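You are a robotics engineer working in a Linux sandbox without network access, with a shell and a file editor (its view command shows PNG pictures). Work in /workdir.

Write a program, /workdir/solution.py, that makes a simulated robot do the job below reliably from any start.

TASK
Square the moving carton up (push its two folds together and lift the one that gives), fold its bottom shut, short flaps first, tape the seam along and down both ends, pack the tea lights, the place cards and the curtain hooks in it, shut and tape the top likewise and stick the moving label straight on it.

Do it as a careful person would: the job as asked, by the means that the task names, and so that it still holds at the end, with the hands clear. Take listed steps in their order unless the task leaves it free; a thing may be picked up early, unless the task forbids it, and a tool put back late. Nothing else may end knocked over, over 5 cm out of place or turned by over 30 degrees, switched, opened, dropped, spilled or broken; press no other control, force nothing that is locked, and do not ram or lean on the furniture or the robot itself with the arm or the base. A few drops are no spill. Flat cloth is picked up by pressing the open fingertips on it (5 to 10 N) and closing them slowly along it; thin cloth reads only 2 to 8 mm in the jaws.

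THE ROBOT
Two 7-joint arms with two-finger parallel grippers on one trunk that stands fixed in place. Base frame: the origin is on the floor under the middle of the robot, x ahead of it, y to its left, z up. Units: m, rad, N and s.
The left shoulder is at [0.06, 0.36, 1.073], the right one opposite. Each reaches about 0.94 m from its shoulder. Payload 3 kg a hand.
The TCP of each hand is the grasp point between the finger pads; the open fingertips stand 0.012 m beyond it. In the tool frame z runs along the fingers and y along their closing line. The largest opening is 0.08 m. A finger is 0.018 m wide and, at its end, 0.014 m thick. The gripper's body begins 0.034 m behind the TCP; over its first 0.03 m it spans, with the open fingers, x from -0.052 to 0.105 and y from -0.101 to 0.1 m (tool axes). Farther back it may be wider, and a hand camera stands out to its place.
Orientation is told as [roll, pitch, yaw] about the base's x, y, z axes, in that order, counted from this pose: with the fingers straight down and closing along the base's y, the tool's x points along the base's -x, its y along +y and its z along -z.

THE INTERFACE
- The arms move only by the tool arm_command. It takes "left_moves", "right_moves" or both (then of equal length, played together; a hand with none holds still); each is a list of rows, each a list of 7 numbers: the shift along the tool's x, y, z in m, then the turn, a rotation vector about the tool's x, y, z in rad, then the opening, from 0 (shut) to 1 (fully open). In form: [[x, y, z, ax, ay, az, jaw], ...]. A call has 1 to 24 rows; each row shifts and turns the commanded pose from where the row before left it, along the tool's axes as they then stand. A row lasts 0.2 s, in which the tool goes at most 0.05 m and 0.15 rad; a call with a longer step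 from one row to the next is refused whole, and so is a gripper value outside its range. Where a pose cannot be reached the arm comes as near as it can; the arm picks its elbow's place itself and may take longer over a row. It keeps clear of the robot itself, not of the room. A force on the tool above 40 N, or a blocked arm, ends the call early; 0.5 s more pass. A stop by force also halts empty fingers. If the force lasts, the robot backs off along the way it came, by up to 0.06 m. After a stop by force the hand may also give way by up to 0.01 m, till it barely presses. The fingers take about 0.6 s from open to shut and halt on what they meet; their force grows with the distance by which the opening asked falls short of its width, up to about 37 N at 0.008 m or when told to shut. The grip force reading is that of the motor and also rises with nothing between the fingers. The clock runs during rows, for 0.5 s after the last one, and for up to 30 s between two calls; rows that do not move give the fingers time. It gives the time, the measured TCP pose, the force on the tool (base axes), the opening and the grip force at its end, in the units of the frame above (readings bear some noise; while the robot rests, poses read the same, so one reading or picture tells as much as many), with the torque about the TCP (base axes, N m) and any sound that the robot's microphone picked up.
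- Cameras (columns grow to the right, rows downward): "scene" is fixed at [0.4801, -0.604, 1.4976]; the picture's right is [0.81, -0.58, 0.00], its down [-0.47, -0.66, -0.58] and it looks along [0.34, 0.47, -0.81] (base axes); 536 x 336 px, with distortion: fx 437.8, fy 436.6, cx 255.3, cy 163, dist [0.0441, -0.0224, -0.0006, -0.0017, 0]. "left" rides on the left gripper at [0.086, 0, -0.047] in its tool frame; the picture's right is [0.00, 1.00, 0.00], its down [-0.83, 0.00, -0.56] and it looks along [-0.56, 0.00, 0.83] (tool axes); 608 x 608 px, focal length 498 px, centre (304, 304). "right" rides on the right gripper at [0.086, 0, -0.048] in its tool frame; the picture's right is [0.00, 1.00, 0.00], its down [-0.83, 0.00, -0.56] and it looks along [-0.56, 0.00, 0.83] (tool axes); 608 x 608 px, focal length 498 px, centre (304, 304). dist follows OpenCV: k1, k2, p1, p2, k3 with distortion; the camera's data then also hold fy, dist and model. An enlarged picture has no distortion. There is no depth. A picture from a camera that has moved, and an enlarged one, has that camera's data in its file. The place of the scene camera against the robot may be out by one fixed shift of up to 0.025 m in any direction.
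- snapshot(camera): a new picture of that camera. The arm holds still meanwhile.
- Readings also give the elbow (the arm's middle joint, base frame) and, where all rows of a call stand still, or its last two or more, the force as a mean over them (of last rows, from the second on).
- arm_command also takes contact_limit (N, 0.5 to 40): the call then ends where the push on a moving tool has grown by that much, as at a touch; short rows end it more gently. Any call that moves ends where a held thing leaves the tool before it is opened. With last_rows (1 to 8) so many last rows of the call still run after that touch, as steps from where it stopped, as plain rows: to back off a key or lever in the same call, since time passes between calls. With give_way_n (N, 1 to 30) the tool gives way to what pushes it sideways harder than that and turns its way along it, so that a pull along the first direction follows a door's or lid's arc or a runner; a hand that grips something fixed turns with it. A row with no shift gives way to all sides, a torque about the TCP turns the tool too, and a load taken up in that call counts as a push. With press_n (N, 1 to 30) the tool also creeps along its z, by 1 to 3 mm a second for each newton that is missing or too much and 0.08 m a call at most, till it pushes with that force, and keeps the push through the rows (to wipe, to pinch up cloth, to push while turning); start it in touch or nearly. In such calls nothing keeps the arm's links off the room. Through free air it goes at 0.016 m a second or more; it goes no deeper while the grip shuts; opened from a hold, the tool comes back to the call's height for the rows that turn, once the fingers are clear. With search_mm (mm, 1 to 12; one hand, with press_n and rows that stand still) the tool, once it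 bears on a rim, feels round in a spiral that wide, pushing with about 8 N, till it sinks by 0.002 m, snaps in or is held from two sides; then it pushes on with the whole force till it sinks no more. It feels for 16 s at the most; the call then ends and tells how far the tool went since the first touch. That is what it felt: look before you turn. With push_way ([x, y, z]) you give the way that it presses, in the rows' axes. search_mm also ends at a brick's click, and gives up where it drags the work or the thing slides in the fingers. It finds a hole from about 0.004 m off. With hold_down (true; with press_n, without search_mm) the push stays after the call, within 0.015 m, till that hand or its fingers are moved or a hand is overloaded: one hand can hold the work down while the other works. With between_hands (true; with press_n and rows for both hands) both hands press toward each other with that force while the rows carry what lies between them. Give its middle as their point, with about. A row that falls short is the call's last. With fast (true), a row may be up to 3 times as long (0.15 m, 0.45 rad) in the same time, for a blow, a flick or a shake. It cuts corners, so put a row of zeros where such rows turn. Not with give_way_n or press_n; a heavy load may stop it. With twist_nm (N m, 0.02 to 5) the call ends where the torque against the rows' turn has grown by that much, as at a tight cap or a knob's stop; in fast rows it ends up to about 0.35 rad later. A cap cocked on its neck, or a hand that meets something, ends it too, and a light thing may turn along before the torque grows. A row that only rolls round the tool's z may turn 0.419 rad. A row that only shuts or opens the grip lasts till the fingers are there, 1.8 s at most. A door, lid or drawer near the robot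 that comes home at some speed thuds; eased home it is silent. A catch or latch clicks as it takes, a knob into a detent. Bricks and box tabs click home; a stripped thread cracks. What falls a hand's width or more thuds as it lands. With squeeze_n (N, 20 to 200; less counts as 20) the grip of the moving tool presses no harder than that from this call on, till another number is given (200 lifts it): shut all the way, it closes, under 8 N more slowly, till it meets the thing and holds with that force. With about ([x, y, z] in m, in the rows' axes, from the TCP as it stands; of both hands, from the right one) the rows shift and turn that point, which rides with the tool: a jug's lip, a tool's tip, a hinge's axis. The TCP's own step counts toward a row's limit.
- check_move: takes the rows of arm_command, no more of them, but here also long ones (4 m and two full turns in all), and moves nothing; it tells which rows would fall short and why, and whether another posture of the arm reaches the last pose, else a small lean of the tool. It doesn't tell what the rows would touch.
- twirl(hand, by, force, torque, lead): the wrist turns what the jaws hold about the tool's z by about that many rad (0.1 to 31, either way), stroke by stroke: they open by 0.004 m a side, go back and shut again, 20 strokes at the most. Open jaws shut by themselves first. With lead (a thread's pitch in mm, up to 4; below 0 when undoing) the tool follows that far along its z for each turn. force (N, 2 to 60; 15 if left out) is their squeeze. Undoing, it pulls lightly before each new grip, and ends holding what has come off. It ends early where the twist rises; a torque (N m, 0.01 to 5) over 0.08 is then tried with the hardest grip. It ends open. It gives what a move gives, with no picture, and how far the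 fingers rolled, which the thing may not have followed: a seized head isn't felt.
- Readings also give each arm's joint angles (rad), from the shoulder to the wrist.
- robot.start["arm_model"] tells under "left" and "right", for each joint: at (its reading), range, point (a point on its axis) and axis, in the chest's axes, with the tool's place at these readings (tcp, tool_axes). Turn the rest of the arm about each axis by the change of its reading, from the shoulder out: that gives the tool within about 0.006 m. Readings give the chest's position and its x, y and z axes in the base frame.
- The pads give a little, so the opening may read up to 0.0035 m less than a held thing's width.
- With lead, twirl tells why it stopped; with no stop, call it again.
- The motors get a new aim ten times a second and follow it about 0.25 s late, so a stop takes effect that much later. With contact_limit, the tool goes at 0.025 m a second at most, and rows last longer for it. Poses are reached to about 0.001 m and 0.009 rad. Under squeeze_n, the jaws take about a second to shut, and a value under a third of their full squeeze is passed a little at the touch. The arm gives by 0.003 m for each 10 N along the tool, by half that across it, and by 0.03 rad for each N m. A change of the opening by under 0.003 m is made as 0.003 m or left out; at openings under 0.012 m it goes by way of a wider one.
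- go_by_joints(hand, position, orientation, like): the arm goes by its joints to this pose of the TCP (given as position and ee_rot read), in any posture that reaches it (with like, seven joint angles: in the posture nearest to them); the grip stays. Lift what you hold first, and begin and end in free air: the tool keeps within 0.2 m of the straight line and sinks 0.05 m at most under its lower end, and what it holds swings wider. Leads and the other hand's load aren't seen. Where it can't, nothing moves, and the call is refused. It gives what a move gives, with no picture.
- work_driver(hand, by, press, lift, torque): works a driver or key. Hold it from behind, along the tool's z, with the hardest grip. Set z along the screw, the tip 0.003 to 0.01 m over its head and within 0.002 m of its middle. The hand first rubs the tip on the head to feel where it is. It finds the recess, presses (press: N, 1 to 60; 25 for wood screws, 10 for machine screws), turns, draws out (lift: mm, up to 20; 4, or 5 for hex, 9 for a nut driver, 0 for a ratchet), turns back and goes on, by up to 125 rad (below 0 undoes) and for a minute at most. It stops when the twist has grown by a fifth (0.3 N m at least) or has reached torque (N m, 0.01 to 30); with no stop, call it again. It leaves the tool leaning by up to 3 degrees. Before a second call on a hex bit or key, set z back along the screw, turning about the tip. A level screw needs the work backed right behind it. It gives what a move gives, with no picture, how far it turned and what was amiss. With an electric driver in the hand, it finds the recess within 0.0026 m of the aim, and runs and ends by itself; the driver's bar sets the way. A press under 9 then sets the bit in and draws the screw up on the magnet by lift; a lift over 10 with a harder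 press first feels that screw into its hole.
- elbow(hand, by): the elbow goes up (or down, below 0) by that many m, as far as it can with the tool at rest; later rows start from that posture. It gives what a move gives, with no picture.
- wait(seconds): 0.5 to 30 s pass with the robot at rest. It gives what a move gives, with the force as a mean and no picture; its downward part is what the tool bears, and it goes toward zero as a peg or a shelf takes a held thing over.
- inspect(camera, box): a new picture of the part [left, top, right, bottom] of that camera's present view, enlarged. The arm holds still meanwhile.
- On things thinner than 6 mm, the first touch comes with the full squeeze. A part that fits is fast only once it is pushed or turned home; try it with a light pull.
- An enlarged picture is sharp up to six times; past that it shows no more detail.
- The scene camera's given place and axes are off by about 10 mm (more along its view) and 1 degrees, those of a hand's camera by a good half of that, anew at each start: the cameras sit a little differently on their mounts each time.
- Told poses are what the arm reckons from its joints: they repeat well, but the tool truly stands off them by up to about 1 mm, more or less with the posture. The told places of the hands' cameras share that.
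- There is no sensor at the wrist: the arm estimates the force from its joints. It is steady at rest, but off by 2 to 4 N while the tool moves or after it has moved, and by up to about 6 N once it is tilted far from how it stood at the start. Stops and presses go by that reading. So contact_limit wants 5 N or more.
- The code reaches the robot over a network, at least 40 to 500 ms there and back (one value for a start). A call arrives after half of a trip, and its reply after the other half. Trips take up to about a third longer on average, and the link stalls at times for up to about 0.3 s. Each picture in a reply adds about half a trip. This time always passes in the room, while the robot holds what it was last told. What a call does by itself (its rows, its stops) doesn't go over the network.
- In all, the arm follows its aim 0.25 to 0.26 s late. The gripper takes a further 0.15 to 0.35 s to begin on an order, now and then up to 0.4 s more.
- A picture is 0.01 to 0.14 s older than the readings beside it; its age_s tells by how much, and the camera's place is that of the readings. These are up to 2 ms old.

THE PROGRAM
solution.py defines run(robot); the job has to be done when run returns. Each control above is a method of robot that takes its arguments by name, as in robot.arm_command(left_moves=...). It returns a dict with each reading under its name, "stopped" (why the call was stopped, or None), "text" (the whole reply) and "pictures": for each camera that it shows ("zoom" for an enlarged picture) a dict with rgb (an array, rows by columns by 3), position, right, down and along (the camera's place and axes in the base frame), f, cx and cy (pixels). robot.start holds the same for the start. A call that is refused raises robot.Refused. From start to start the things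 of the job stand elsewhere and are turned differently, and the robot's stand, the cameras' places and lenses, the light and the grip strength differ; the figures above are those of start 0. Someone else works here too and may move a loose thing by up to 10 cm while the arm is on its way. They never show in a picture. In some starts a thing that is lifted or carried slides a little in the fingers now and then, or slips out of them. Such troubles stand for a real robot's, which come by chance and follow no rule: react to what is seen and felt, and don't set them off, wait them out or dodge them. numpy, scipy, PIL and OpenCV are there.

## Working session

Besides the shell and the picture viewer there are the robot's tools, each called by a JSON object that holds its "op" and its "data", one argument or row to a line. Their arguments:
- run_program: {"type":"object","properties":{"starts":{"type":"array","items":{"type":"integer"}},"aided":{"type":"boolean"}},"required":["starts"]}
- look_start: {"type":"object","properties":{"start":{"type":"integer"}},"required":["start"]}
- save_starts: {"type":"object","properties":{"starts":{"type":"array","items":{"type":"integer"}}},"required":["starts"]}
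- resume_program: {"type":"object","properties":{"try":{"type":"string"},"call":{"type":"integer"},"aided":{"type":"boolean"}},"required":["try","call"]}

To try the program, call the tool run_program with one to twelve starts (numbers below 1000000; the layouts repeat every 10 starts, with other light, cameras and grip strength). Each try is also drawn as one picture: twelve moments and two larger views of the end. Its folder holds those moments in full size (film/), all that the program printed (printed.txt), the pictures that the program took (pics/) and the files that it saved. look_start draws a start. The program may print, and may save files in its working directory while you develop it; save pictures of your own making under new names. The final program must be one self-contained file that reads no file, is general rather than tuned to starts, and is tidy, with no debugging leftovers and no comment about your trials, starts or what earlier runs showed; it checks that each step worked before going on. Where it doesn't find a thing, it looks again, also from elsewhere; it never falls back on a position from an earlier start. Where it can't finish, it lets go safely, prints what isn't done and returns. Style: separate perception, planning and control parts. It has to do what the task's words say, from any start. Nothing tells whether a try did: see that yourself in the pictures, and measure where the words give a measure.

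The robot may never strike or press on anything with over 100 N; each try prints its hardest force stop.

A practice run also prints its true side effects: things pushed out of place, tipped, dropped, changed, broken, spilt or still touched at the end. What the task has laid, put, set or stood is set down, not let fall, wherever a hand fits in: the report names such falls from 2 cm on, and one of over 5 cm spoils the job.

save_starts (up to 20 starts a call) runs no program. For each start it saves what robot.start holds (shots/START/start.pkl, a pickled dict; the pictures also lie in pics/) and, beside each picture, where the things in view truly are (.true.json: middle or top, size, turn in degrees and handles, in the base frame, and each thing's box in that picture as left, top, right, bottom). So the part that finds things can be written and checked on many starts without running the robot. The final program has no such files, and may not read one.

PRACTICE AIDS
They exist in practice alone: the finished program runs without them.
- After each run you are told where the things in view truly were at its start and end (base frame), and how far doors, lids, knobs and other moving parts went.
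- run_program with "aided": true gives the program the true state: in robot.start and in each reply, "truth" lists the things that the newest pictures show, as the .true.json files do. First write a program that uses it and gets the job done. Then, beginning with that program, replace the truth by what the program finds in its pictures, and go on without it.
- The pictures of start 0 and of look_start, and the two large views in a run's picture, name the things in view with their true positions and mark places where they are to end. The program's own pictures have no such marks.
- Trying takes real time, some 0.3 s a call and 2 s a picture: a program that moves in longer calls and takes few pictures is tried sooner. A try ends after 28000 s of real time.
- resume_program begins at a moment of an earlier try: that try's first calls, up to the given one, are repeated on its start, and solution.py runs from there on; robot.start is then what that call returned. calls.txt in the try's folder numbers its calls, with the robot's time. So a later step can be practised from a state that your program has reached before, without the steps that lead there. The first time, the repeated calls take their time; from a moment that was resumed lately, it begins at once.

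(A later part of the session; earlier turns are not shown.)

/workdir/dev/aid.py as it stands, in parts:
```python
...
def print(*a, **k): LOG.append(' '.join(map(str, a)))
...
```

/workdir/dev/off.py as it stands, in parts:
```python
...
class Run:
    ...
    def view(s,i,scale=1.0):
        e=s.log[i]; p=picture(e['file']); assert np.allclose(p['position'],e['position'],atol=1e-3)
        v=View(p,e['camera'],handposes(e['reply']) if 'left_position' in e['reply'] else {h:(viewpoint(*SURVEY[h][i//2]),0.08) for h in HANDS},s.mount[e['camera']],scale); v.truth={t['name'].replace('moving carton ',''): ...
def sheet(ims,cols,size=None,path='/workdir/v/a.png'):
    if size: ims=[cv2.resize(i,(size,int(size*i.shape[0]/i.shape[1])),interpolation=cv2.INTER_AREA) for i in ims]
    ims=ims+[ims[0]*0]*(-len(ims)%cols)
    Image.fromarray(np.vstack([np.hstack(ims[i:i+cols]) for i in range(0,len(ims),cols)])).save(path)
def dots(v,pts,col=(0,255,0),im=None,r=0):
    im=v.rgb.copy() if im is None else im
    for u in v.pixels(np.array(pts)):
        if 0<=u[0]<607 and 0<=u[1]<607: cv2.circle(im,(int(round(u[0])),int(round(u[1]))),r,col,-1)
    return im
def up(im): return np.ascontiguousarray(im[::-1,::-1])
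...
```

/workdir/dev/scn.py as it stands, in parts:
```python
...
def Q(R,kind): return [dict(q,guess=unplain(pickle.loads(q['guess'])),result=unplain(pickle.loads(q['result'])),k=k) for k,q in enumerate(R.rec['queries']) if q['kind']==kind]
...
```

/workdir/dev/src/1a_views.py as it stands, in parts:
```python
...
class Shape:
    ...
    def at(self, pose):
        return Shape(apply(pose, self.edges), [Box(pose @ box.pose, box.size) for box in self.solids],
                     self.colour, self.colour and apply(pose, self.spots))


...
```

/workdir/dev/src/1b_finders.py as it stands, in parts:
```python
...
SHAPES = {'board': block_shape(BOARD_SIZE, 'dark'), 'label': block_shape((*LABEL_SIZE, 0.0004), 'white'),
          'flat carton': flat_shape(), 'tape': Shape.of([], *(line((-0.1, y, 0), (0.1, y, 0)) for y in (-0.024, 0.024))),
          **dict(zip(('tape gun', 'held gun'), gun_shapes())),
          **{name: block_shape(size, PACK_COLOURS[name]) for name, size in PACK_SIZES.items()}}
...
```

```bash
cd /workdir && for s in 71 72 73 74 76 77 78 79; do echo "--- $s"; grep -E '!!|NOTSEEN|CRASH|^The|LIM' runs/085_start$s/log.txt | sed 's/; the commanded po.*\[\x27/ [/' | cut -c1-230; done
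```

```text
--- 71
   #64 open_and_stand:1579  l F[ 4 15 -5] e[3 6 0] l q[-0.1 1.2 1.1 1.5 1.  0.5 -0.7] r F[-1 -8 -2] e[ 0 -5  0] r LIM7 q[ 1.9 -1. -2.1 1.8 0.6 1.4 2.1] 
   #65 open_and_stand:1580  l F[ 3 14 -4] e[ 3  5 -1] l q[-0.1 1.4 1.1 1.3 1.  0.6 -0.8] r F[-1 -9  1] e[ 0 -6  0] r LIM7 q[ 2. -1.2 -2.2 1.7 0.5 1.3 2. ] 
   #66 open_and_stand:1582  l q[-0.2 1.4 1.1 1.5 1.  0.6 -0.9] r LIM7 q[ 2. -1.2 -2.3 1.6 0.5 1.5 2. ] 
   #165 finish_tape:1747  l F[-4 -2 12] e[ 0 -1  8] r LIM4 q[-0.4 -0.4 0.2 2.9 1.7 1.5 -0.5] rip
   #166 finish_tape:1747  l F[-4 -2 12] e[ 0 -1  8] r LIM4 q[-0.4 -0.5 0.2 3.  1.7 1.5 -0.5] 
   #167 finish_tape:1747  l F[-3 -2 12] e[ 0 -1  8] r F[-3  2 -8] e[2 1 0] r LIM4 q[-0.4 -0.5 0.2 3.  1.7 1.5 -0.5] 
   #168 finish_tape:1747  l F[ 1 -3 11] e[2 0 8] r F[-7  3 -4] e[0 1 0] r LIM4 q[-0.4 -0.4 0.2 3.  1.7 1.5 -0.5] rip
   #169 finish_tape:1747  l F[ 1 -3 11] e[2 0 8] r F[-8  2 -5] e[0 1 0] r LIM4 q[-0.4 -0.3 0.2 3.  1.7 1.5 -0.6] rip
   !! #229 the arm stopped: stopped in row 5 (right hand): the held thing left the tool [stow:1874', 'pack:1894'] [ 0.1 -0.5 -0.4  2.3 -0.2  1.3 -0.2] [0.5 0.9 0.1 1.  0.1 1.4 0.6]
  tea lights p58,59 r0.07 s0.47 NOTSEEN err (-77 -268 -89.7)
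  tea lights p60,61 r0.07 s0.40 NOTSEEN err (-77 -268 -89.7)
  tea lights p62,63 r0.07 s0.35 NOTSEEN err (-77 -268 -89.7)
   !! #297 the fingers missed the curtain hooks ['take:1510', 'pick:1852', 'bring_near:1863'] [-0.6  1.1  0.9  1.7 -0.6  0.6 -1. ] [ 0.8 -0.6 -0.8  2.1 -0.3  1.4 -0.8]
  curtain hooks p82,83 r0.07 s0.39 NOTSEEN err (-13 -311 -9.3)
  curtain hooks p84,85 r0.07 s0.36 NOTSEEN err (-13 -311 -9.3)
  curtain hooks p86,87 r0.07 s0.56 NOTSEEN err (-13 -311 -9.3)
   !! #328 the arm stopped: stopped in row 5 (right hand): the held thing left the tool [stow:1874', 'pack:1894'] [ 0.1 -0.5 -0.4  2.3 -0.2  1.3 -0.2] [ 1.2  1.  -0.9  1.3  1.1  1.2  1.6]
  curtain hooks p93,94 r0.07 s0.42 NOTSEEN err (-12 -309 -9.2)
  curtain hooks p95,96 r0.07 s0.43 NOTSEEN err (-12 -309 -9.2)
  curtain hooks p97,98 r0.07 s0.51 NOTSEEN err (-12 -309 -9.2)
   #444 finish_tape:1747  l F[-3  2 10] e[ 1 -1  7] r LIM4 q[-0.3 -0.2 0.3 2.9 1.8 1.4 -0.8] rip
   #445 finish_tape:1747  l F[-2  1  9] e[ 1 -1  7] r F[-3  1 -6] e[2 0 1] r LIM4 q[-0.3 -0.2 0.3 3.  1.8 1.4 -0.8] 
   #446 finish_tape:1747  l F[-1  1 10] e[ 1 -1  7] r LIM4 q[-0.3 -0.2 0.3 3.  1.8 1.4 -0.8] 
   #447 finish_tape:1747  l F[1 0 9] e[ 2 -1  7] r F[-10   2  -5] e[-1  0  1] r LIM4 q[-0.3 -0.1 0.3 3.  1.8 1.4 -0.8] rip
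   #449 finish_tape:1748  l F[1 0 9] e[ 2 -1  7] r F[-2  2 -7] e[1 1 2] r LIM4 q[-0.3 -0.7 0.2 3.  1.7 1.4 -0. ] snap
   !! #502 the robot refused: it found no way there; nothing moved ['_order:1247', 'swing:1348', 'finale:2118'] [ 0.6 -0.   0.1  1.7  0.   1.2 -0.3] [ 0.9 -0.6 -0.8  2.1 -0.3  1.4 -0.8]
CRASH Trouble('the robot refused: it found no way there; nothing moved') [('finale', 2118), ('swing', 1348), ('_order', 1247)]
--- 72
   #59 open_and_stand:1573  l LIM2 q[ 0.  1.7 1.4 1.3 0.5 0.2 -2.1] r q[ 1.8 -1.5 -2.  1.4 0.1 1.6 1.2] 
   #63 open_and_stand:1579  l F[-1 14 -1] e[4 6 1] l q[ 0.1 1.3 1.1 1.2 1.1 0.5 -0.7] r F[  2 -12  -3] e[ 1 -6 -1] r LIM7 q[ 1.9 -1. -2.2 1.7 0.6 1.5 2.1] 
   #64 open_and_stand:1580  l F[ 1 12  0] e[3 6 0] l q[ 0.2 1.5 1.  1.1 1.  0.6 -0.8] r F[  1 -13  -3] e[ 0 -6  0] r LIM7 q[ 2. -1.2 -2.3 1.6 0.6 1.5 2. ] 
   #65 open_and_stand:1582  l q[-0.  1.4 1.1 1.3 1.1 0.6 -0.8] r LIM7 q[ 2. -1.3 -2.3 1.4 0.5 1.6 2. ] 
   #164 finish_tape:1747  l F[-2  0 12] e[ 1 -1  8] r LIM4 q[-0.4 -0.5 0.3 3.  1.7 1.5 -0.5] rip
   #165 finish_tape:1747  l F[-2  0 13] e[ 1 -1  8] r F[ 4 -2 -7] e[2 1 0] r LIM4 q[-0.4 -0.6 0.3 3.  1.7 1.5 -0.4] 
   #166 finish_tape:1747  l F[ 2  0 11] e[2 0 8] r F[-11  -1  11] e[-1  1  5] r LIM4 q[-0.4 -0.5 0.3 3.  1.7 1.5 -0.5] 
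   #167 finish_tape:1747  l F[ 5  0 11] e[4 1 8] r F[-5  0 -5] e[0 1 0] r LIM4 q[-0.4 -0.4 0.3 3.  1.7 1.5 -0.5] rip
   #168 finish_tape:1747  l F[ 5  0 11] e[4 1 8] r F[-4  0 -8] e[0 1 0] r LIM4 q[-0.4 -0.3 0.3 3.  1.7 1.5 -0.6] rip
   #169 finish_tape:1748  l F[ 2  0 12] e[3 0 8] r F[ 3  0 -7] e[2 0 1] r LIM4 q[-0.4 -0.8 0.2 2.9 1.6 1.6 0.2] snap
  carton p41 s0.31 NOTSEEN err (-3 -2 -3.8) c-1 [0, 0, 0, 0] tilt 90
   !! #241 something is in the way of the hand ['lower:1320', 'pick:1851', 'pack:1893'] [ 0.1 -0.5 -0.4  2.3 -0.2  1.3 -0.2] [ 1.2  1.  -0.8  1.7  1.2  0.8  1.9]
   #247 recover:1458  r LIM7 q[ 1.5 0.8 -1.3 1.6 1.  1.2 2.1] 
  tea lights p60,61 r0.07 s0.40 NOTSEEN err (-132 -207 25.1)
  tea lights p62,63 r0.07 s0.47 NOTSEEN err (-132 -207 25.1)
  tea lights p64,65 r0.07 s0.31 NOTSEEN err (-132 -207 25.1)
   !! #387 the arm stopped: stopped in row 4 (right hand): the held thing left the tool [tape:1756'] [ 0.4  0.   0.3  1.7  0.   1.3 -0.3] [-0.5  0.8 -0.   1.5  0.2  0.7 -0.7]
   #430 finish_tape:1747  l F[-2  3 12] e[0 0 7] r F[ 2 -2 -7] e[ 2  0 -1] r LIM4 q[-0.6 -0.2 0.4 3.  1.6 1.5 -0.8] 
   #431 finish_tape:1747  l F[ 0  2 12] e[ 1 -1  7] r F[ 0 -2 -7] e[ 1  0 -2] r LIM4 q[-0.6 -0.1 0.4 3.  1.6 1.5 -0.8] rip
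   #432 finish_tape:1747  l F[ 4  0 10] e[2 0 7] r F[-5 -1 -5] e[-1  0 -3] r LIM4 q[-0.6 -0.1 0.4 2.9 1.6 1.5 -0.8] rip
   #434 finish_tape:1748  l F[ 3  0 11] e[2 0 7] r F[ 2 -2 -8] e[ 2  0 -1] r LIM4 q[-0.6 -0.6 0.3 3.  1.6 1.6 -0.1] snap
   !! #487 the robot refused: it found no way there; nothing moved ['_order:1247', 'swing:1348', 'finale:2118'] [ 0.5  0.   0.2  1.7  0.   1.3 -0.3] [ 1.  -0.8 -0.9  2.1 -0.5  1.4 -0.7]
CRASH Trouble('the robot refused: it found no way there; nothing moved') [('finale', 2118), ('swing', 1348), ('_order', 1247)]
--- 73
   !! #53 it has been moved ['pinch_flat:1562', 'square_up:1590'] [ 0.4  1.1  0.3  1.2 -0.2  0.8 -0.8] [ 2.2 -1.3 -2.1  1.4 -0.9  1.1  1.6]
   #72 open_and_stand:1573  l F[2 8 3] e[0 1 2] l LIM2 q[-0.2 1.7 1.4 1.3 0.4 0.3 -2.1] r q[ 2.2 -1.5 -2.1 0.9 0.2 1.7 1.2] 
   #76 open_and_stand:1579  l F[ 3 17  1] e[4 6 0] l q[-0.2 1.2 1.2 1.5 1.1 0.6 -0.7] r F[  2 -10  -1] e[ 0 -5 -1] r LIM7 q[ 2. -1. -2.1 1.8 0.7 1.3 2.1] 
   #78 open_and_stand:1582  l F[1 6 5] e[0 1 1] l q[-0.3 1.3 1.1 1.6 1.  0.7 -0.9] r LIM7 q[ 2. -1.2 -2.3 1.6 0.5 1.4 2. ] 
   #177 finish_tape:1747  l F[-4  2 14] e[ 0 -1  8] r LIM4 q[-0.4 -0.4 0.3 2.9 1.7 1.5 -0.5] rip
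   #178 finish_tape:1747  l F[-4  1 14] e[ 0 -1  8] r F[ 3  1 -6] e[2 0 1] r LIM4 q[-0.4 -0.5 0.3 3.  1.7 1.5 -0.5] 
   #179 finish_tape:1747  l F[ 0  2 13] e[ 1 -1  8] r LIM4 q[-0.4 -0.5 0.3 3.  1.7 1.5 -0.5] rip
   #180 finish_tape:1747  l F[ 5  2 12] e[2 0 8] r F[-5  2 -6] e[0 0 0] r LIM4 q[-0.4 -0.4 0.3 3.  1.7 1.5 -0.5] rip
   #181 finish_tape:1747  l F[ 4  2 12] e[2 0 8] r LIM4 q[-0.4 -0.3 0.3 3.  1.7 1.5 -0.6] rip
   #256 pick:1847  r LIM7 q[ 1.2 1.2 -0.9 1.1 1.1 1.1 2. ] 
   #258 pick:1850  r LIM7 q[ 1.2 1.3 -0.8 1.1 1.1 1.  2. ] 
   #259 pick:1851  r LIM7 q[ 1.1 1.3 -0.8 1.  1.1 1.  2. ] 
   #260 take:1510  r LIM7 q[ 1.1 1.3 -0.8 1.  1.1 1.  2. ] gap 0.0514 
   #380 finish_tape:1747  l F[-5  4 12] e[1 0 7] r LIM4 q[-0.4 -0.2 0.3 2.9 1.7 1.5 -0.8] 
   #381 finish_tape:1747  l F[-4  4 12] e[1 0 7] r LIM4 q[-0.5 -0.1 0.3 2.9 1.7 1.5 -0.8] rip
   #384 finish_tape:1748  l F[ 2  1 12] e[ 3 -1  7] r F[ 3  1 -7] e[1 0 1] r LIM4 q[-0.4 -0.6 0.3 2.9 1.7 1.6 -0.1] snap
   !! #437 the robot refused: it found no way there; nothing moved ['_order:1247', 'swing:1348', 'finale:2118'] [ 0.6  0.   0.1  1.7  0.   1.3 -0.3] [ 1.  -0.7 -0.9  2.1 -0.4  1.4 -0.7]
CRASH Trouble('the robot refused: it found no way there; nothing moved') [('finale', 2118), ('swing', 1348), ('_order', 1247)]
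--- 74
   #59 open_and_stand:1573  l LIM2 q[ 0.1 1.7 1.4 1.2 0.5 0.2 -2.2] r q[-0.4 1.3 -0.4 0.9 1.4 2.3 0.8] 
   !! #443 the robot refused: it found no way there; nothing moved ['_order:1247', 'swing:1348', 'finale:2118'] [ 0.   0.2  0.8  1.5 -0.1  1.3 -0.1] [ 0.9 -0.6 -1.   2.  -0.4  1.4 -0.9]
CRASH Trouble('the robot refused: it found no way there; nothing moved') [('finale', 2118), ('swing', 1348), ('_order', 1247)]
--- 76
   !! #53 it has been moved ['pinch_flat:1562', 'square_up:1590'] [ 0.4  0.8  0.3  1.7 -0.2  0.5 -0.6] [ 0.5  1.1 -0.8  1.5  1.1  1.2  0.6]
   !! #66 it has been moved ['pinch_flat:1562', 'square_up:1590'] [ 0.3  0.8  0.3  1.7 -0.3  0.5 -0.5] [ 0.4  1.1 -0.8  1.5  1.   1.1  0.6]
   #190 finish_tape:1747  l F[-5 -1 14] e[ 0 -1  8] r LIM4 q[-0.4 -0.4 0.3 2.9 1.7 1.5 -0.5] rip
   #191 finish_tape:1747  l F[-5 -1 14] e[ 0 -1  8] r LIM4 q[-0.3 -0.5 0.3 3.  1.7 1.5 -0.5] 
   #192 finish_tape:1747  l F[-2 -2 13] e[1 0 9] r F[-11   1   8] e[0 1 4] r LIM4 q[-0.3 -0.5 0.3 3.  1.7 1.5 -0.6] 
   #193 finish_tape:1747  l F[ 5 -1 11] e[3 2 9] r F[-20   2  14] e[-2  1  5] r LIM4 q[-0.3 -0.4 0.3 3.  1.7 1.5 -0.6] 
   #194 finish_tape:1747  l F[ 5 -2 11] e[3 1 9] r F[-16   3  11] e[-2  0  4] r LIM4 q[-0.4 -0.3 0.3 3.  1.7 1.5 -0.7] 
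   !! #274 the fingers missed the place cards ['take:1510', 'pick:1852', 'pack:1893'] [-0.1 -0.5 -0.2  2.3 -0.1  1.3 -0.3] [ 1.2  1.3 -0.8  1.2  1.2  1.   1.8]
  place cards p72,73 r0.07 s0.50 NOTSEEN err (18 -316 -4.6)
  place cards p74,75 r0.07 s0.39 NOTSEEN err (18 -316 -4.6)
  place cards p76,77 r0.07 s0.35 NOTSEEN err (18 -316 -4.6)
   #423 finish_tape:1747  l F[-4  2 13] e[0 0 8] r LIM4 q[-0.4 -0.2 0.3 3.  1.8 1.5 -0.8] 
   #424 finish_tape:1747  l F[-4  2 12] e[0 0 8] r LIM4 q[-0.4 -0.1 0.3 2.9 1.8 1.4 -0.8] rip
   #427 finish_tape:1748  l F[ 2 -1 10] e[ 2 -1  8] r F[-1  2 -7] e[2 0 0] r LIM4 q[-0.4 -0.6 0.3 3.  1.7 1.5 -0.1] snap
   !! #454 the label is not between the fingers ['peel_label:1912', 'label:1940'] [ 0.4  0.5 -0.1  1.7 -0.6  0.3 -0.7] [ 1.  -0.7 -0.9  2.1 -0.4  1.4 -0.7]
  label p117 r0.10 s0.38 NOTSEEN err (133 -37 33.8)
  label p122 r0.10 s0.45 NOTSEEN err (113 -39 61.8)
  label p127 r0.10 s0.28 NOTSEEN err (109 -70 54.8)
--- 77
   !! #54 it has been moved ['pinch_flat:1562', 'square_up:1590'] [ 0.7  1.1  0.1  1.1 -0.   0.8 -0.8] [ 2.1 -0.8 -2.5  1.8 -0.4  0.7  1.3]
   !! #86 it has been moved ['pinch_flat:1562', 'square_up:1590'] [ 0.7  1.1  0.2  1.1 -0.   0.8 -0.8] [ 2.2 -0.8 -2.6  1.8 -0.4  0.7  1.3]
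  flat carton p32,33 r0.01 s0.40 NOTSEEN err (0 -0 -0.5)
   #120 open_and_stand:1573  l LIM2 q[ 0.1 1.7 1.4 1.2 0.5 0.3 -2.2] r q[ 1.9 -1.3 -2.2 1.4 0.3 1.7 1. ] 
   #124 open_and_stand:1579  l F[ 1 10 -4] e[3 5 0] l q[ 0.1 1.3 1.1 1.2 1.1 0.5 -0.7] r F[-1 -9  4] e[ 0 -7  0] r LIM7 q[ 1.9 -1. -2.2 1.6 0.6 1.6 2.1] 
   #125 open_and_stand:1580  l F[ 2 10 -2] e[3 6 0] l q[ 0.2 1.5 1.  1.  1.  0.6 -0.7] r F[  1 -10   4] e[ 0 -6  1] r LIM7 q[ 2. -1.2 -2.3 1.5 0.5 1.5 2. ] 
   #126 open_and_stand:1582  l q[-0.  1.4 1.1 1.3 1.1 0.6 -0.8] r LIM7 q[ 2. -1.3 -2.3 1.3 0.5 1.7 2. ] 
   #234 finish_tape:1747  l F[-3  1 13] e[ 0 -1  8] r LIM4 q[-0.8 -0.5 0.4 2.9 1.5 1.8 -0.5] 
   #235 finish_tape:1747  l F[-2  0 11] e[1 0 8] r LIM4 q[-0.8 -0.4 0.4 2.9 1.5 1.7 -0.6] rip
   #236 finish_tape:1747  l F[ 0 -1 12] e[1 0 8] r LIM4 q[-0.8 -0.4 0.4 2.9 1.5 1.7 -0.6] rip
   !! #292 the right hand cannot get at the tea lights ['grasp:1838', 'pick:1849', 'pack:1893'] [ 0.2 -0.5 -0.5  2.3 -0.2  1.3 -0.1] [0.4 0.8 0.1 1.4 0.1 1.2 0.5]
  tea lights p75,76 r0.07 s0.43 NOTSEEN err (-72 -224 -88.1)
  tea lights p77,78 r0.07 s0.47 NOTSEEN err (-72 -224 -88.1)
  tea lights p79,80 r0.07 s0.22 NOTSEEN err (-72 -224 -88.1)
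   !! #522 the robot refused: it found no way there; nothing moved ['_order:1247', 'swing:1348', 'finale:2118'] [ 0.1  0.1  0.7  1.7 -0.   1.3 -0.2] [ 0.8 -0.6 -0.9  2.1 -0.3  1.4 -0.9]
CRASH Trouble('the robot refused: it found no way there; nothing moved') [('finale', 2118), ('swing', 1348), ('_order', 1247)]
--- 78
   !! #45 the arm stopped: stopped in row 2 (right hand): the arm was blocked [drag_flat:1537', 'make_room:1551'] [ 0.3  0.3  0.5  1.7 -0.1  1.  -0.1] [ 0.5  0.8 -0.4  1.8  0.5  0.6 -0.1]
   !! #146 the arm stopped: stopped in row 8 (right hand): the held thing left the tool [tape:1756'] [ 0.5 -0.   0.2  1.8  0.   1.2 -0.3] [-0.4  0.5 -0.   1.7  0.1  0.7 -0.4]
  tape gun p40 r0.12 s0.04 NOTSEEN err (185 -285 -34.1)
  tape gun p41 r0.30 s0.32 NOTSEEN err (83 -215 60.0)
  tape gun p42 r0.30 s0.32 NOTSEEN 
   !! #161 the robot refused: it found no way there; nothing moved ['_order:1247', 'swing:1348', 'seek:1476'] [ 0.5 -0.   0.2  1.8  0.   1.2 -0.3] [-1.1  0.5  0.8  1.4 -0.3  1.4 -1. ]
  tape gun p45 r0.12 s0.04 NOTSEEN err (185 -285 -34.1)
  tape gun p46 r0.30 s0.29 NOTSEEN err (83 -215 60.0)
  tape gun p47 r0.30 s0.21 NOTSEEN 
   !! #178 the robot refused: it found no way there; nothing moved ['_order:1247', 'swing:1348', 'seek:1476'] [ 0.5 -0.   0.2  1.8  0.   1.2 -0.3] [-1.1  0.5  0.7  1.4 -0.3  1.4 -1. ]
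  tape gun p50 r0.12 s0.04 NOTSEEN err (185 -285 -34.1)
  tape gun p51 r0.30 s0.36 NOTSEEN err (83 -215 60.0)
  tape gun p52 r0.30 s0.31 NOTSEEN 
   !! #195 the robot refused: it found no way there; nothing moved ['_order:1247', 'swing:1348', 'seek:1476'] [ 0.5 -0.   0.2  1.8  0.   1.2 -0.3] [-1.1  0.5  0.8  1.4 -0.3  1.4 -1. ]
--- 79
  flat carton p20,21 r0.01 s0.39 NOTSEEN err (2 1 0.6)
   #74 open_and_stand:1573  l LIM2 q[-0.2 1.7 1.4 1.2 0.3 0.6 -1.9] r q[-0.2 1.1 -0.2 1.1 1.5 1.9 0.8] 
   #179 finish_tape:1747  l F[ 0  0 13] e[ 0 -1  8] r LIM4 q[-0.6 -0.5 0.5 2.9 1.8 1.6 -0.5] rip
   #180 finish_tape:1747  l F[-1  0 14] e[ 0 -1  8] r LIM4 q[-0.6 -0.6 0.5 3.  1.8 1.6 -0.5] 
   #181 finish_tape:1747  l F[ 2  0 12] e[1 0 8] r F[-9  0  7] e[0 0 3] r LIM4 q[-0.6 -0.5 0.5 3.  1.8 1.6 -0.5] rip
   #182 finish_tape:1747  l F[ 7  0 13] e[3 1 9] r F[-13  -1  10] e[-1  0  4] r LIM4 q[-0.6 -0.5 0.5 3.  1.7 1.6 -0.6] 
   #183 finish_tape:1747  l F[ 4  0 14] e[3 1 9] r LIM4 q[-0.6 -0.3 0.5 3.  1.7 1.6 -0.7] 
   !! #442 the robot refused: it found no way there; nothing moved ['_order:1247', 'swing:1348', 'finale:2118'] [ 0.7 -0.   0.   1.7  0.   1.3 -0.3] [ 1.  -0.7 -0.9  2.1 -0.4  1.4 -0.7]
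CRASH Trouble('the robot refused: it found no way there; nothing moved') [('finale', 2118), ('swing', 1348), ('_order', 1247)]
```

```bash
cd /workdir && for s in 71 74 76 78 79; do echo "--- $s"; grep -E 'open_and_stand|pinch_flat' runs/085_start$s/log.txt | grep -v '!!' | sed -E 's/open_and_stand|pinch_flat//; s/ e\[[^]]*\]//g' | cut -c1-200 | head -9; done
```

```text
--- 71
   #56 :1564  l F[ 2 15 -1] r F[  0 -15   0] 
   #58 :1566  l F[ 0  6 -3] 
   #59 :1573  l q[ 0.2 1.1 0.7 1.2 0.4 0.6 -1.5] r q[ 1.9 -1. -2.2 1.7 0.1 1.1 1.2] 
   #60 :1573  l q[-0.  1.5 1.2 1.2 0.6 0.6 -2.1] r q[ 1.9 -1.4 -2.1 1.5 0.3 1.4 1.1] 
   #61 :1573  l F[ 2 14 -4] l q[ 0.  1.5 1.2 1.1 0.6 0.6 -2.1] r F[-1 -9 -3] r q[ 1.9 -1.3 -2.  1.7 0.4 1.2 1.1] 
   #62 :1577  l F[ 3 16 -3] l q[-0.  1.5 1.2 1.2 0.6 0.6 -2.1] r F[-2 -9 -4] r q[ 1.9 -1.3 -2.  1.7 0.4 1.2 1.1] 
   #63 :1578  l F[ 4 14 -3] l q[-0.2 1.4 1.3 1.5 0.7 0.4 -2.1] r F[  0 -10  -2] r q[ 1.8 -1.2 -1.9 1.8 0.4 1.2 1.1] 
   #64 :1579  l F[ 4 15 -5] l q[-0.1 1.2 1.1 1.5 1.  0.5 -0.7] r F[-1 -8 -2] r LIM7 q[ 1.9 -1. -2.1 1.8 0.6 1.4 2.1] 
   #65 :1580  l F[ 3 14 -4] l q[-0.1 1.4 1.1 1.3 1.  0.6 -0.8] r F[-1 -9  1] r LIM7 q[ 2. -1.2 -2.2 1.7 0.5 1.3 2. ] 
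--- 74
   #55 :1564  l F[-2 14  3] r F[  3 -15  -1] 
   #57 :1566  r F[ 0 -5  0] 
   #58 :1573  l q[ 0.3 1.2 0.8 1.3 0.1 0.3 -1.1] r q[-0.1 1. -0.7 1.2 1.1 1.8 0.6] 
   #59 :1573  l LIM2 q[ 0.1 1.7 1.4 1.2 0.5 0.2 -2.2] r q[-0.4 1.3 -0.4 0.9 1.4 2.3 0.8] 
   #60 :1573  l F[ 2 12 -2] l q[ 0.1 1.6 1.3 1.1 0.8 0.3 -2.3] r F[  4 -14  -1] r q[-0.3 1.1 -0.4 1.3 1.4 2.2 0.7] 
   #61 :1577  l F[ 2 12 -1] l q[ 0.1 1.5 1.3 1.1 0.9 0.3 -2.3] r F[  3 -11  -1] r q[-0.2 1. -0.4 1.3 1.4 2.2 0.7] 
   #62 :1578  l F[ 3 12 -2] l q[ 0.2 1.4 1.2 1.1 0.8 0.3 -2.1] r F[  4 -10  -3] r q[-0.3 1. -0.4 1.3 1.4 2.2 0.8] 
   #63 :1579  l F[ 5 11 -3] l q[ 0.2 1.3 1.1 1.1 1.1 0.4 -0.7] r F[  2 -10  -1] r q[-0.3 1. -0.4 1.3 1.4 2.3 1.9] 
   #64 :1580  l F[ 4 12 -3] l q[ 0.3 1.5 1.  0.9 1.1 0.5 -0.7] r F[  2 -12   0] r q[-0.3 1.2 -0.4 1.1 1.4 2.2 1.8] 
--- 76
   #81 :1564  l F[-7 15  3] r F[  4 -12  -2] 
   #83 :1566  l F[-3  6  1] 
   #84 :1573  l q[-0.1 1.  0.8 1.8 -0.2 -0.1 -0.8] r q[ 0.  1.1 -0.6 1.1 1.1 1.8 0.7] 
   #85 :1573  l q[ 0.1 0.9 0.6 1.7 2.1 0.8 -2.9] r q[-0.3 1.4 -0.2 0.7 1.4 2.2 0.9] 
   #86 :1573  l F[-6  8 -4] l q[ 0.1 0.9 0.6 1.6 2.1 0.7 -2.9] r F[  5 -10  -2] r q[-0.1 1.1 -0.3 1.1 1.4 2.1 0.8] 
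   #87 :1577  l F[-6  8 -4] l q[ 0.1 0.9 0.6 1.6 2.1 0.7 -2.8] r F[ 5 -8 -2] r q[-0.1 1.1 -0.3 1.2 1.4 2.1 0.8] 
   #88 :1578  l F[-1  7 -3] l q[ 0.2 0.9 0.6 1.4 1.6 0.9 -2.4] r F[ 0 -8 -2] r q[-0.1 0.7 -0.4 1.7 1.4 2.  0.7] 
   #89 :1579  l F[ 0  7 -4] l q[ 0.2 0.9 0.6 1.4 1.6 0.9 -0.8] r F[ -2 -10  -2] r q[-0.  0.7 -0.4 1.7 1.4 2.  1.8] 
   #90 :1580  l F[0 8 8] l q[ 0.2 1.1 0.6 1.3 1.6 0.9 -0.9] r F[ 0 -8  6] r q[-0.1 0.9 -0.4 1.6 1.5 2.  1.6] 
--- 78
   #62 :1564  l F[ 0 14  1] r F[  0 -14  -1] 
   #66 :1573  l q[ 0.  1.3 0.9 1.2 0.  0.6 -1.4] r q[ 0.2 0.8 -0.7 1.7 1.3 1.6 0.7] 
   #67 :1573  l q[-0.1 1.6 1.3 1.1 0.4 0.7 -2. ] r q[-0.1 1. -0.4 1.5 1.5 2.  0.6] 
   #68 :1573  l F[ 0 12 -3] l q[-0.  1.5 1.2 1.1 0.6 0.7 -2. ] r F[  3 -12   0] r q[-0.  0.9 -0.4 1.6 1.6 1.9 0.6] 
   #69 :1577  l F[ 1 11 -2] l q[-0.1 1.5 1.2 1.1 0.6 0.7 -2. ] r F[  4 -11  -1] r q[-0.  0.8 -0.4 1.7 1.6 1.9 0.7] 
   #70 :1578  l F[ 1 13 -1] l q[-0.1 1.4 1.3 1.4 0.7 0.4 -2.1] r F[  4 -13  -2] r q[-0.1 0.7 -0.5 1.7 1.4 2.  0.7] 
   #71 :1579  l F[ 2 11 -4] l q[-0.1 1.3 1.2 1.4 1.  0.5 -0.7] r F[  4 -12   1] r q[-0.  0.7 -0.5 1.7 1.4 2.1 1.8] 
   #72 :1580  l F[ 2 12 -1] l q[-0.  1.4 1.1 1.3 1.  0.6 -0.8] r F[  3 -13   1] r q[-0.1 1. -0.4 1.6 1.4 2.1 1.6] 
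   #73 :1582  l q[-0.2 1.4 1.1 1.5 1.  0.6 -0.9] r q[-0.2 1. -0.5 1.4 1.4 2.1 1.6] 
--- 79
   #70 :1564  l F[-2 14  2] r F[ -1 -16  -1] 
   #73 :1573  l q[-0.1 1.3 1.  1.2 -0.2 0.6 -1.2] r q[ 0.1 0.9 -0.5 1.3 1.2 1.6 0.8] 
   #74 :1573  l LIM2 q[-0.2 1.7 1.4 1.2 0.3 0.6 -1.9] r q[-0.2 1.1 -0.2 1.1 1.5 1.9 0.8] 
   #75 :1573  l F[-4 15  2] l q[-0.1 1.5 1.2 1.1 0.6 0.6 -2.1] r F[  1 -10  -1] r q[-0.1 1. -0.2 1.3 1.5 1.8 0.8] 
   #76 :1577  l F[-4 15  2] l q[-0.2 1.5 1.2 1.2 0.6 0.6 -2. ] r F[  1 -12  -2] r q[-0.1 1. -0.2 1.3 1.5 1.8 0.8] 
   #77 :1578  l F[-3 15  0] l q[-0.2 1.4 1.3 1.5 0.7 0.4 -2.1] r F[  2 -11  -1] r q[-0.1 0.7 -0.3 1.7 1.4 1.9 0.7] 
   #78 :1579  l F[-2 14 -2] l q[-0.2 1.2 1.2 1.5 1.  0.5 -0.7] r F[ -1 -12   2] r q[-0.1 0.7 -0.3 1.7 1.4 2.  1.8] 
   #79 :1580  l F[-2 14 -2] l q[-0.1 1.4 1.1 1.3 1.  0.6 -0.8] r F[  0 -11  -1] r q[-0.1 0.9 -0.3 1.6 1.4 2.  1.6] 
   #80 :1582  l q[-0.2 1.4 1.1 1.5 1.  0.6 -0.9] r q[-0.2 1. -0.3 1.5 1.4 2.  1.6] 
```

```bash
cd /workdir && sed -n '/== 1 /,/== 3 /p' runs/085_start78/log.txt | grep -v open_and | cut -c1-200; sed -n '/== 8 /,$p' runs/085_start78/log.txt | cut -c1-170 | head -20; for s in 73 76 77 79; do grep -E "flat carton" runs/085_start$s/log.txt | grep "r0.01"; done
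```

```text
== 1 make room for the carton (call 19, 29 s)
  flat carton p12,13 r0.12 s0.77 moved (1 -0 -0.0) err (0 -1 0.2)
  tape gun p14 r0.12 s0.66 moved (1 2 1.1) err (2 6 2.0)
   #29 take:1510  gap 0.0220 
  tape gun p15 r0.12 s0.70 moved (1 5 1.5) err (0 4 1.3)
  flat carton p16,17 r0.12 s0.82 moved (-0 0 -0.0) err (0 -0 0.2)
   #43 drag_flat:1534  r F[0 0 9] e[0 0 0] 
   #44 drag_flat:1536  r F[ 4 -2  7] e[0 0 0] 
   !! #45 the arm stopped: stopped in row 2 (right hand): the arm was blocked; the commanded pose is now the measured one ['drag_flat:1537', 'make_room:1551'] [ 0.3  0.3  0.5  1.7 -0.1  1.  -0.1] [ 0.
Could not make room for the carton: the arm stopped: stopped in row 2 (right hand): the arm was blocked; the commanded pose is now the measured one
  flat carton p18,19 r0.12 s0.81 moved (-9 17 -0.2) err (-1 -1 -0.1)
== 2 square the carton up (call 56, 83 s)
  flat carton p20,21 r0.01 s0.54 moved (-2 0 0.2) err (-3 -1 0.1)
   #62 pinch_flat:1564  l F[ 0 14  1] e[2 6 1] r F[  0 -14  -1] e[-1 -7  2] 
  carton p22,23 s0.57 (0.646 -0.312 0.871|51) moved (-4 -2 0.2) c99 [ 0 -1  0  0] err (-2 -1 0.2) c-0 [0, 0, 0, 0] tilt 90
== 3 bring the carton to the working place (call 79, 137 s)
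== 8 tape the bottom (call 138, 356 s)
  tape gun p37 r0.12 s0.69 moved (-0 -1 -0.4) err (-0 3 0.9)
   #144 take:1510  gap 0.0220 
   !! #146 the arm stopped: stopped in row 8 (right hand): the held thing left the tool; the commanded pose is now the measured one ['tape:1756'] [ 0.5 -0.   0.2  1.8  0.
Could not tape the bottom: the arm stopped: stopped in row 8 (right hand): the held thing left the tool; the commanded pose is now the measured one
  carton p38,39 s0.60 (0.648 -0.223 0.871|-2) moved (0 -0 0.0) c87 [86 86 54 50] err (-1 -0 0.4) c-1 [-2, -2, 0, 0] tilt 90
  tape gun p40 r0.12 s0.04 NOTSEEN err (185 -285 -34.1)
  tape gun p41 r0.30 s0.32 NOTSEEN err (83 -215 60.0)
  tape gun p42 r0.30 s0.32 NOTSEEN 
   !! #161 the robot refused: it found no way there; nothing moved ['_order:1247', 'swing:1348', 'seek:1476'] [ 0.5 -0.   0.2  1.8  0.   1.2 -0.3] [-1.1  0.5  0.8  1.4 -0
Could not tape the bottom: the robot refused: it found no way there; nothing moved
  carton p43,44 s0.61 (0.648 -0.223 0.871|-1) moved (-0 -0 0.1) c87 [86 86 54 48] err (-1 -1 0.5) c-1 [-2, -2, 0, -1] tilt 90
  tape gun p45 r0.12 s0.04 NOTSEEN err (185 -285 -34.1)
  tape gun p46 r0.30 s0.29 NOTSEEN err (83 -215 60.0)
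  tape gun p47 r0.30 s0.21 NOTSEEN 
   !! #178 the robot refused: it found no way there; nothing moved ['_order:1247', 'swing:1348', 'seek:1476'] [ 0.5 -0.   0.2  1.8  0.   1.2 -0.3] [-1.1  0.5  0.7  1.4 -0
Could not tape the bottom: the robot refused: it found no way there; nothing moved
  carton p48,49 s0.62 (0.648 -0.223 0.871|-2) moved (-0 0 -0.2) c87 [86 86 54 50] err (-1 -0 0.3) c-1 [-2, -2, 1, 0] tilt 90
  tape gun p50 r0.12 s0.04 NOTSEEN err (185 -285 -34.1)
  tape gun p51 r0.30 s0.36 NOTSEEN err (83 -215 60.0)
  flat carton p20,21 r0.01 s0.50 moved (-11 -0 0.1) err (-11 1 -0.1)
  flat carton p24,25 r0.01 s0.48 moved (1 1 0.2) err (1 2 -0.0)
  flat carton p20,21 r0.01 s0.46 moved (10 5 0.6) err (11 6 0.8)
  flat carton p24,25 r0.01 s0.54 moved (10 5 0.5) err (11 5 0.8)
  flat carton p28,29 r0.01 s0.51 moved (-5 0 0.6) err (-5 1 0.9)
  flat carton p20,21 r0.01 s0.41 moved (14 -2 0.2) err (15 -2 -0.3)
  flat carton p28,29 r0.01 s0.48 moved (10 -1 0.4) err (11 -2 -0.1)
  flat carton p32,33 r0.01 s0.40 NOTSEEN err (0 -0 -0.5)
  flat carton p36,37 r0.01 s0.49 moved (6 -1 0.6) err (7 -1 0.1)
  flat carton p20,21 r0.01 s0.39 NOTSEEN err (2 1 0.6)
  flat carton p24,25 r0.01 s0.46 moved (-5 0 0.3) err (-3 1 0.8)
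```

```bash
cd /workdir && export OMP_NUM_THREADS=1 && cat > dev/t42.py <<'EOF'
exec(open('dev/scn.py').read())
R=Run('085_start78'); ims=[up(R.view(i).rgb) for i in (37,40,41,42)]
R=Run('085_start77')
for i in (20,21):
    v=R.view(i); q=[q for q in Q(R,'find') if i in q['views']][0]
    ims.append(up(dots(v,SHAPES['flat carton'].at(q['result']).edges[:,0],r=1)))
sheet(ims,3,440)
R=Run('085_start78')
for i in (37,40,41): print([ (t['centre'],t['yaw'],t.get('tilt'),t['handles']) for t in R.log[i]['truth'] if 'gun' in t['name']])
EOF
python3 dev/t42.py
```

```text
[([0.765, -0.607, 0.769], -5.0, 0, [[0.671, -0.615, 0.769]])]
[([0.584, -0.441, 0.767], 30.0, 174, [[0.494, -0.472, 0.758]])]
[]
```

View /workdir/v/a.png

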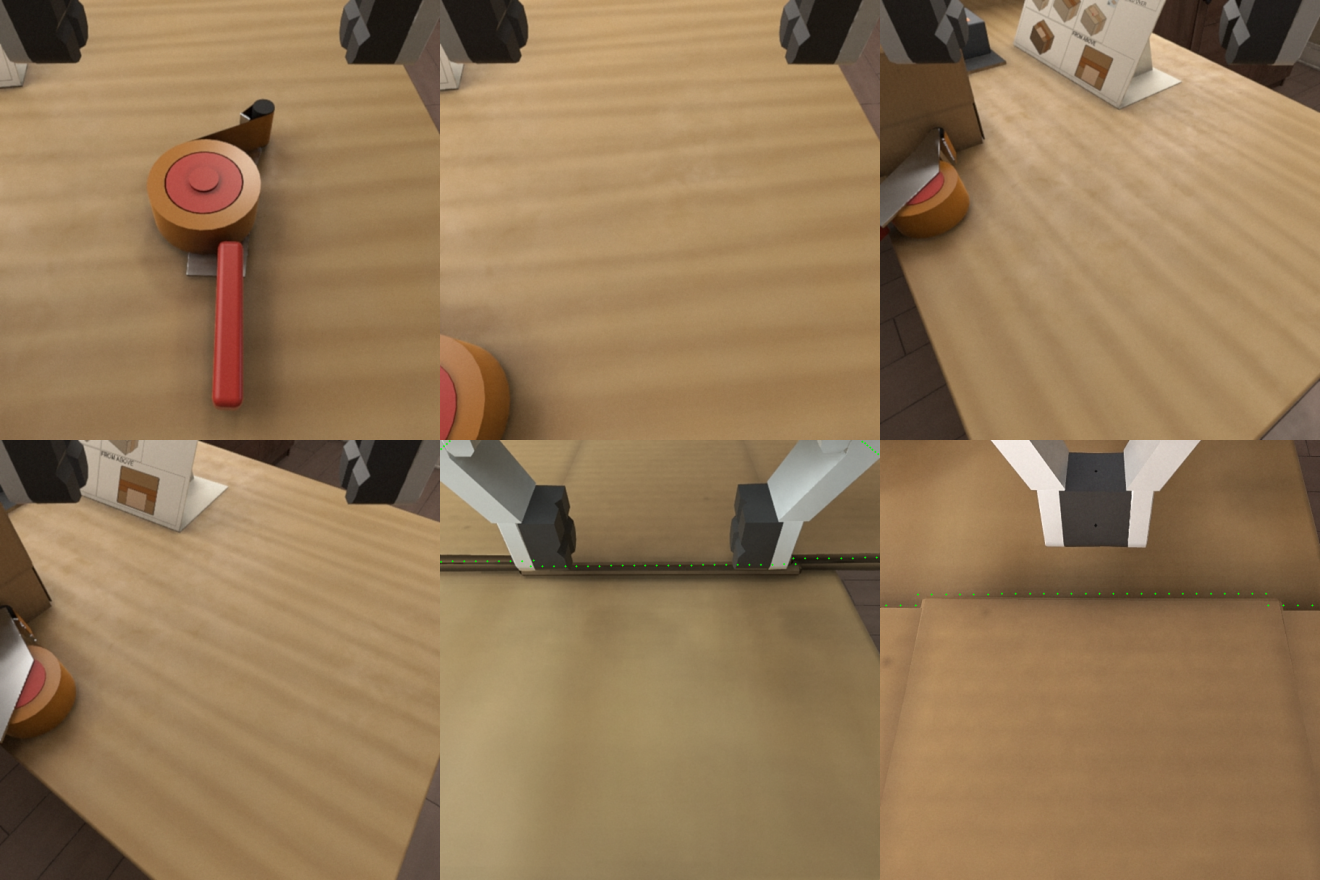

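```bash
cd /workdir && export OMP_NUM_THREADS=1 && cat > dev/t43.py <<'EOF'
exec(open('dev/scn.py').read())
ims=[]
for s in sys.argv[2:]:
    R=Run('%s_start%s'%(sys.argv[1],s)); idx=[i for i,e in enumerate(R.log) if e['tag']=='finale']
    for i in idx:
        im=up(R.view(i).rgb)[90:520,90:520].copy(); cv2.putText(im,s,(5,25),0,0.9,(0,255,255),2); ims.append(im)
sheet(ims,int(os.environ.get('C',3)),int(os.environ.get('S',430)))
EOF
python3 dev/t43.py 085 71 72 73 74 77 79; for s in 71 72 73 74 76 77 79; do echo $s; grep -E "take:|^  label|^  tape p" runs/085_start$s/log.txt | tail -4 | cut -c1-150; done
```

```text
71
  tape p120 r0.01 s0.59 moved (-11 -1 0.9) 
  label p124 r0.10 s0.83 moved (0 -0 -0.4) err (-2 -1 0.4)
   #473 take:1510  l F[-2  0  6] e[ 1 -1  6] gap 0.0028 
  label p125,126 r0.04 s0.76 moved (3 -1 -0.2) err (-0 -1 -0.3)
72
  tape p106 r0.01 s0.71 moved (-6 0 0.2) 
  label p110 r0.10 s0.81 moved (0 1 -0.1) err (1 1 -0.4)
   #458 take:1510  l F[-1  0 10] e[1 0 6] gap 0.0024 
  label p111,112 r0.04 s0.76 moved (4 1 -0.7) err (0 -0 -0.9)
73
  tape p94 r0.01 s0.60 moved (-11 -0 1.1) 
  label p98 r0.10 s0.83 moved (0 0 -0.0) err (-1 1 0.0)
   #408 take:1510  l F[2 4 9] e[2 0 7] gap 0.0032 
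  label p99,100 r0.04 s0.80 moved (1 0 0.1) err (-0 1 0.0)
74
  tape p92 r0.01 s0.59 moved (-10 -0 0.1) 
  label p96 r0.10 s0.76 moved (1 -0 -0.1) err (1 -0 0.4)
   #414 take:1510  l F[ 4  1 11] e[2 0 8] gap 0.0030 
  label p97,98 r0.04 s0.78 moved (0 1 0.0) err (1 0 -0.0)
76
   #451 take:1510  l F[-2  2  4] e[2 0 5] gap 0.0025 
  label p117 r0.10 s0.38 NOTSEEN err (133 -37 33.8)
  label p122 r0.10 s0.45 NOTSEEN err (113 -39 61.8)
  label p127 r0.10 s0.28 NOTSEEN err (109 -70 54.8)
77
  tape p118 r0.01 s0.64 moved (-9 -1 0.2) 
  label p122 r0.10 s0.84 moved (0 -0 -0.2) err (0 -0 -0.2)
   #493 take:1510  l F[-4  0  7] e[1 0 5] gap 0.0040 
  label p123,124 r0.04 s0.79 moved (0 1 0.4) err (1 0 0.1)
79
  tape p94 r0.01 s0.59 moved (-15 -1 0.5) 
  label p98 r0.10 s0.82 moved (1 -0 -0.3) err (1 -0 0.1)
   #413 take:1510  l F[-4  2 11] e[1 0 7] gap 0.0031 
  label p99,100 r0.04 s0.72 moved (3 1 0.6) err (1 1 0.8)
```

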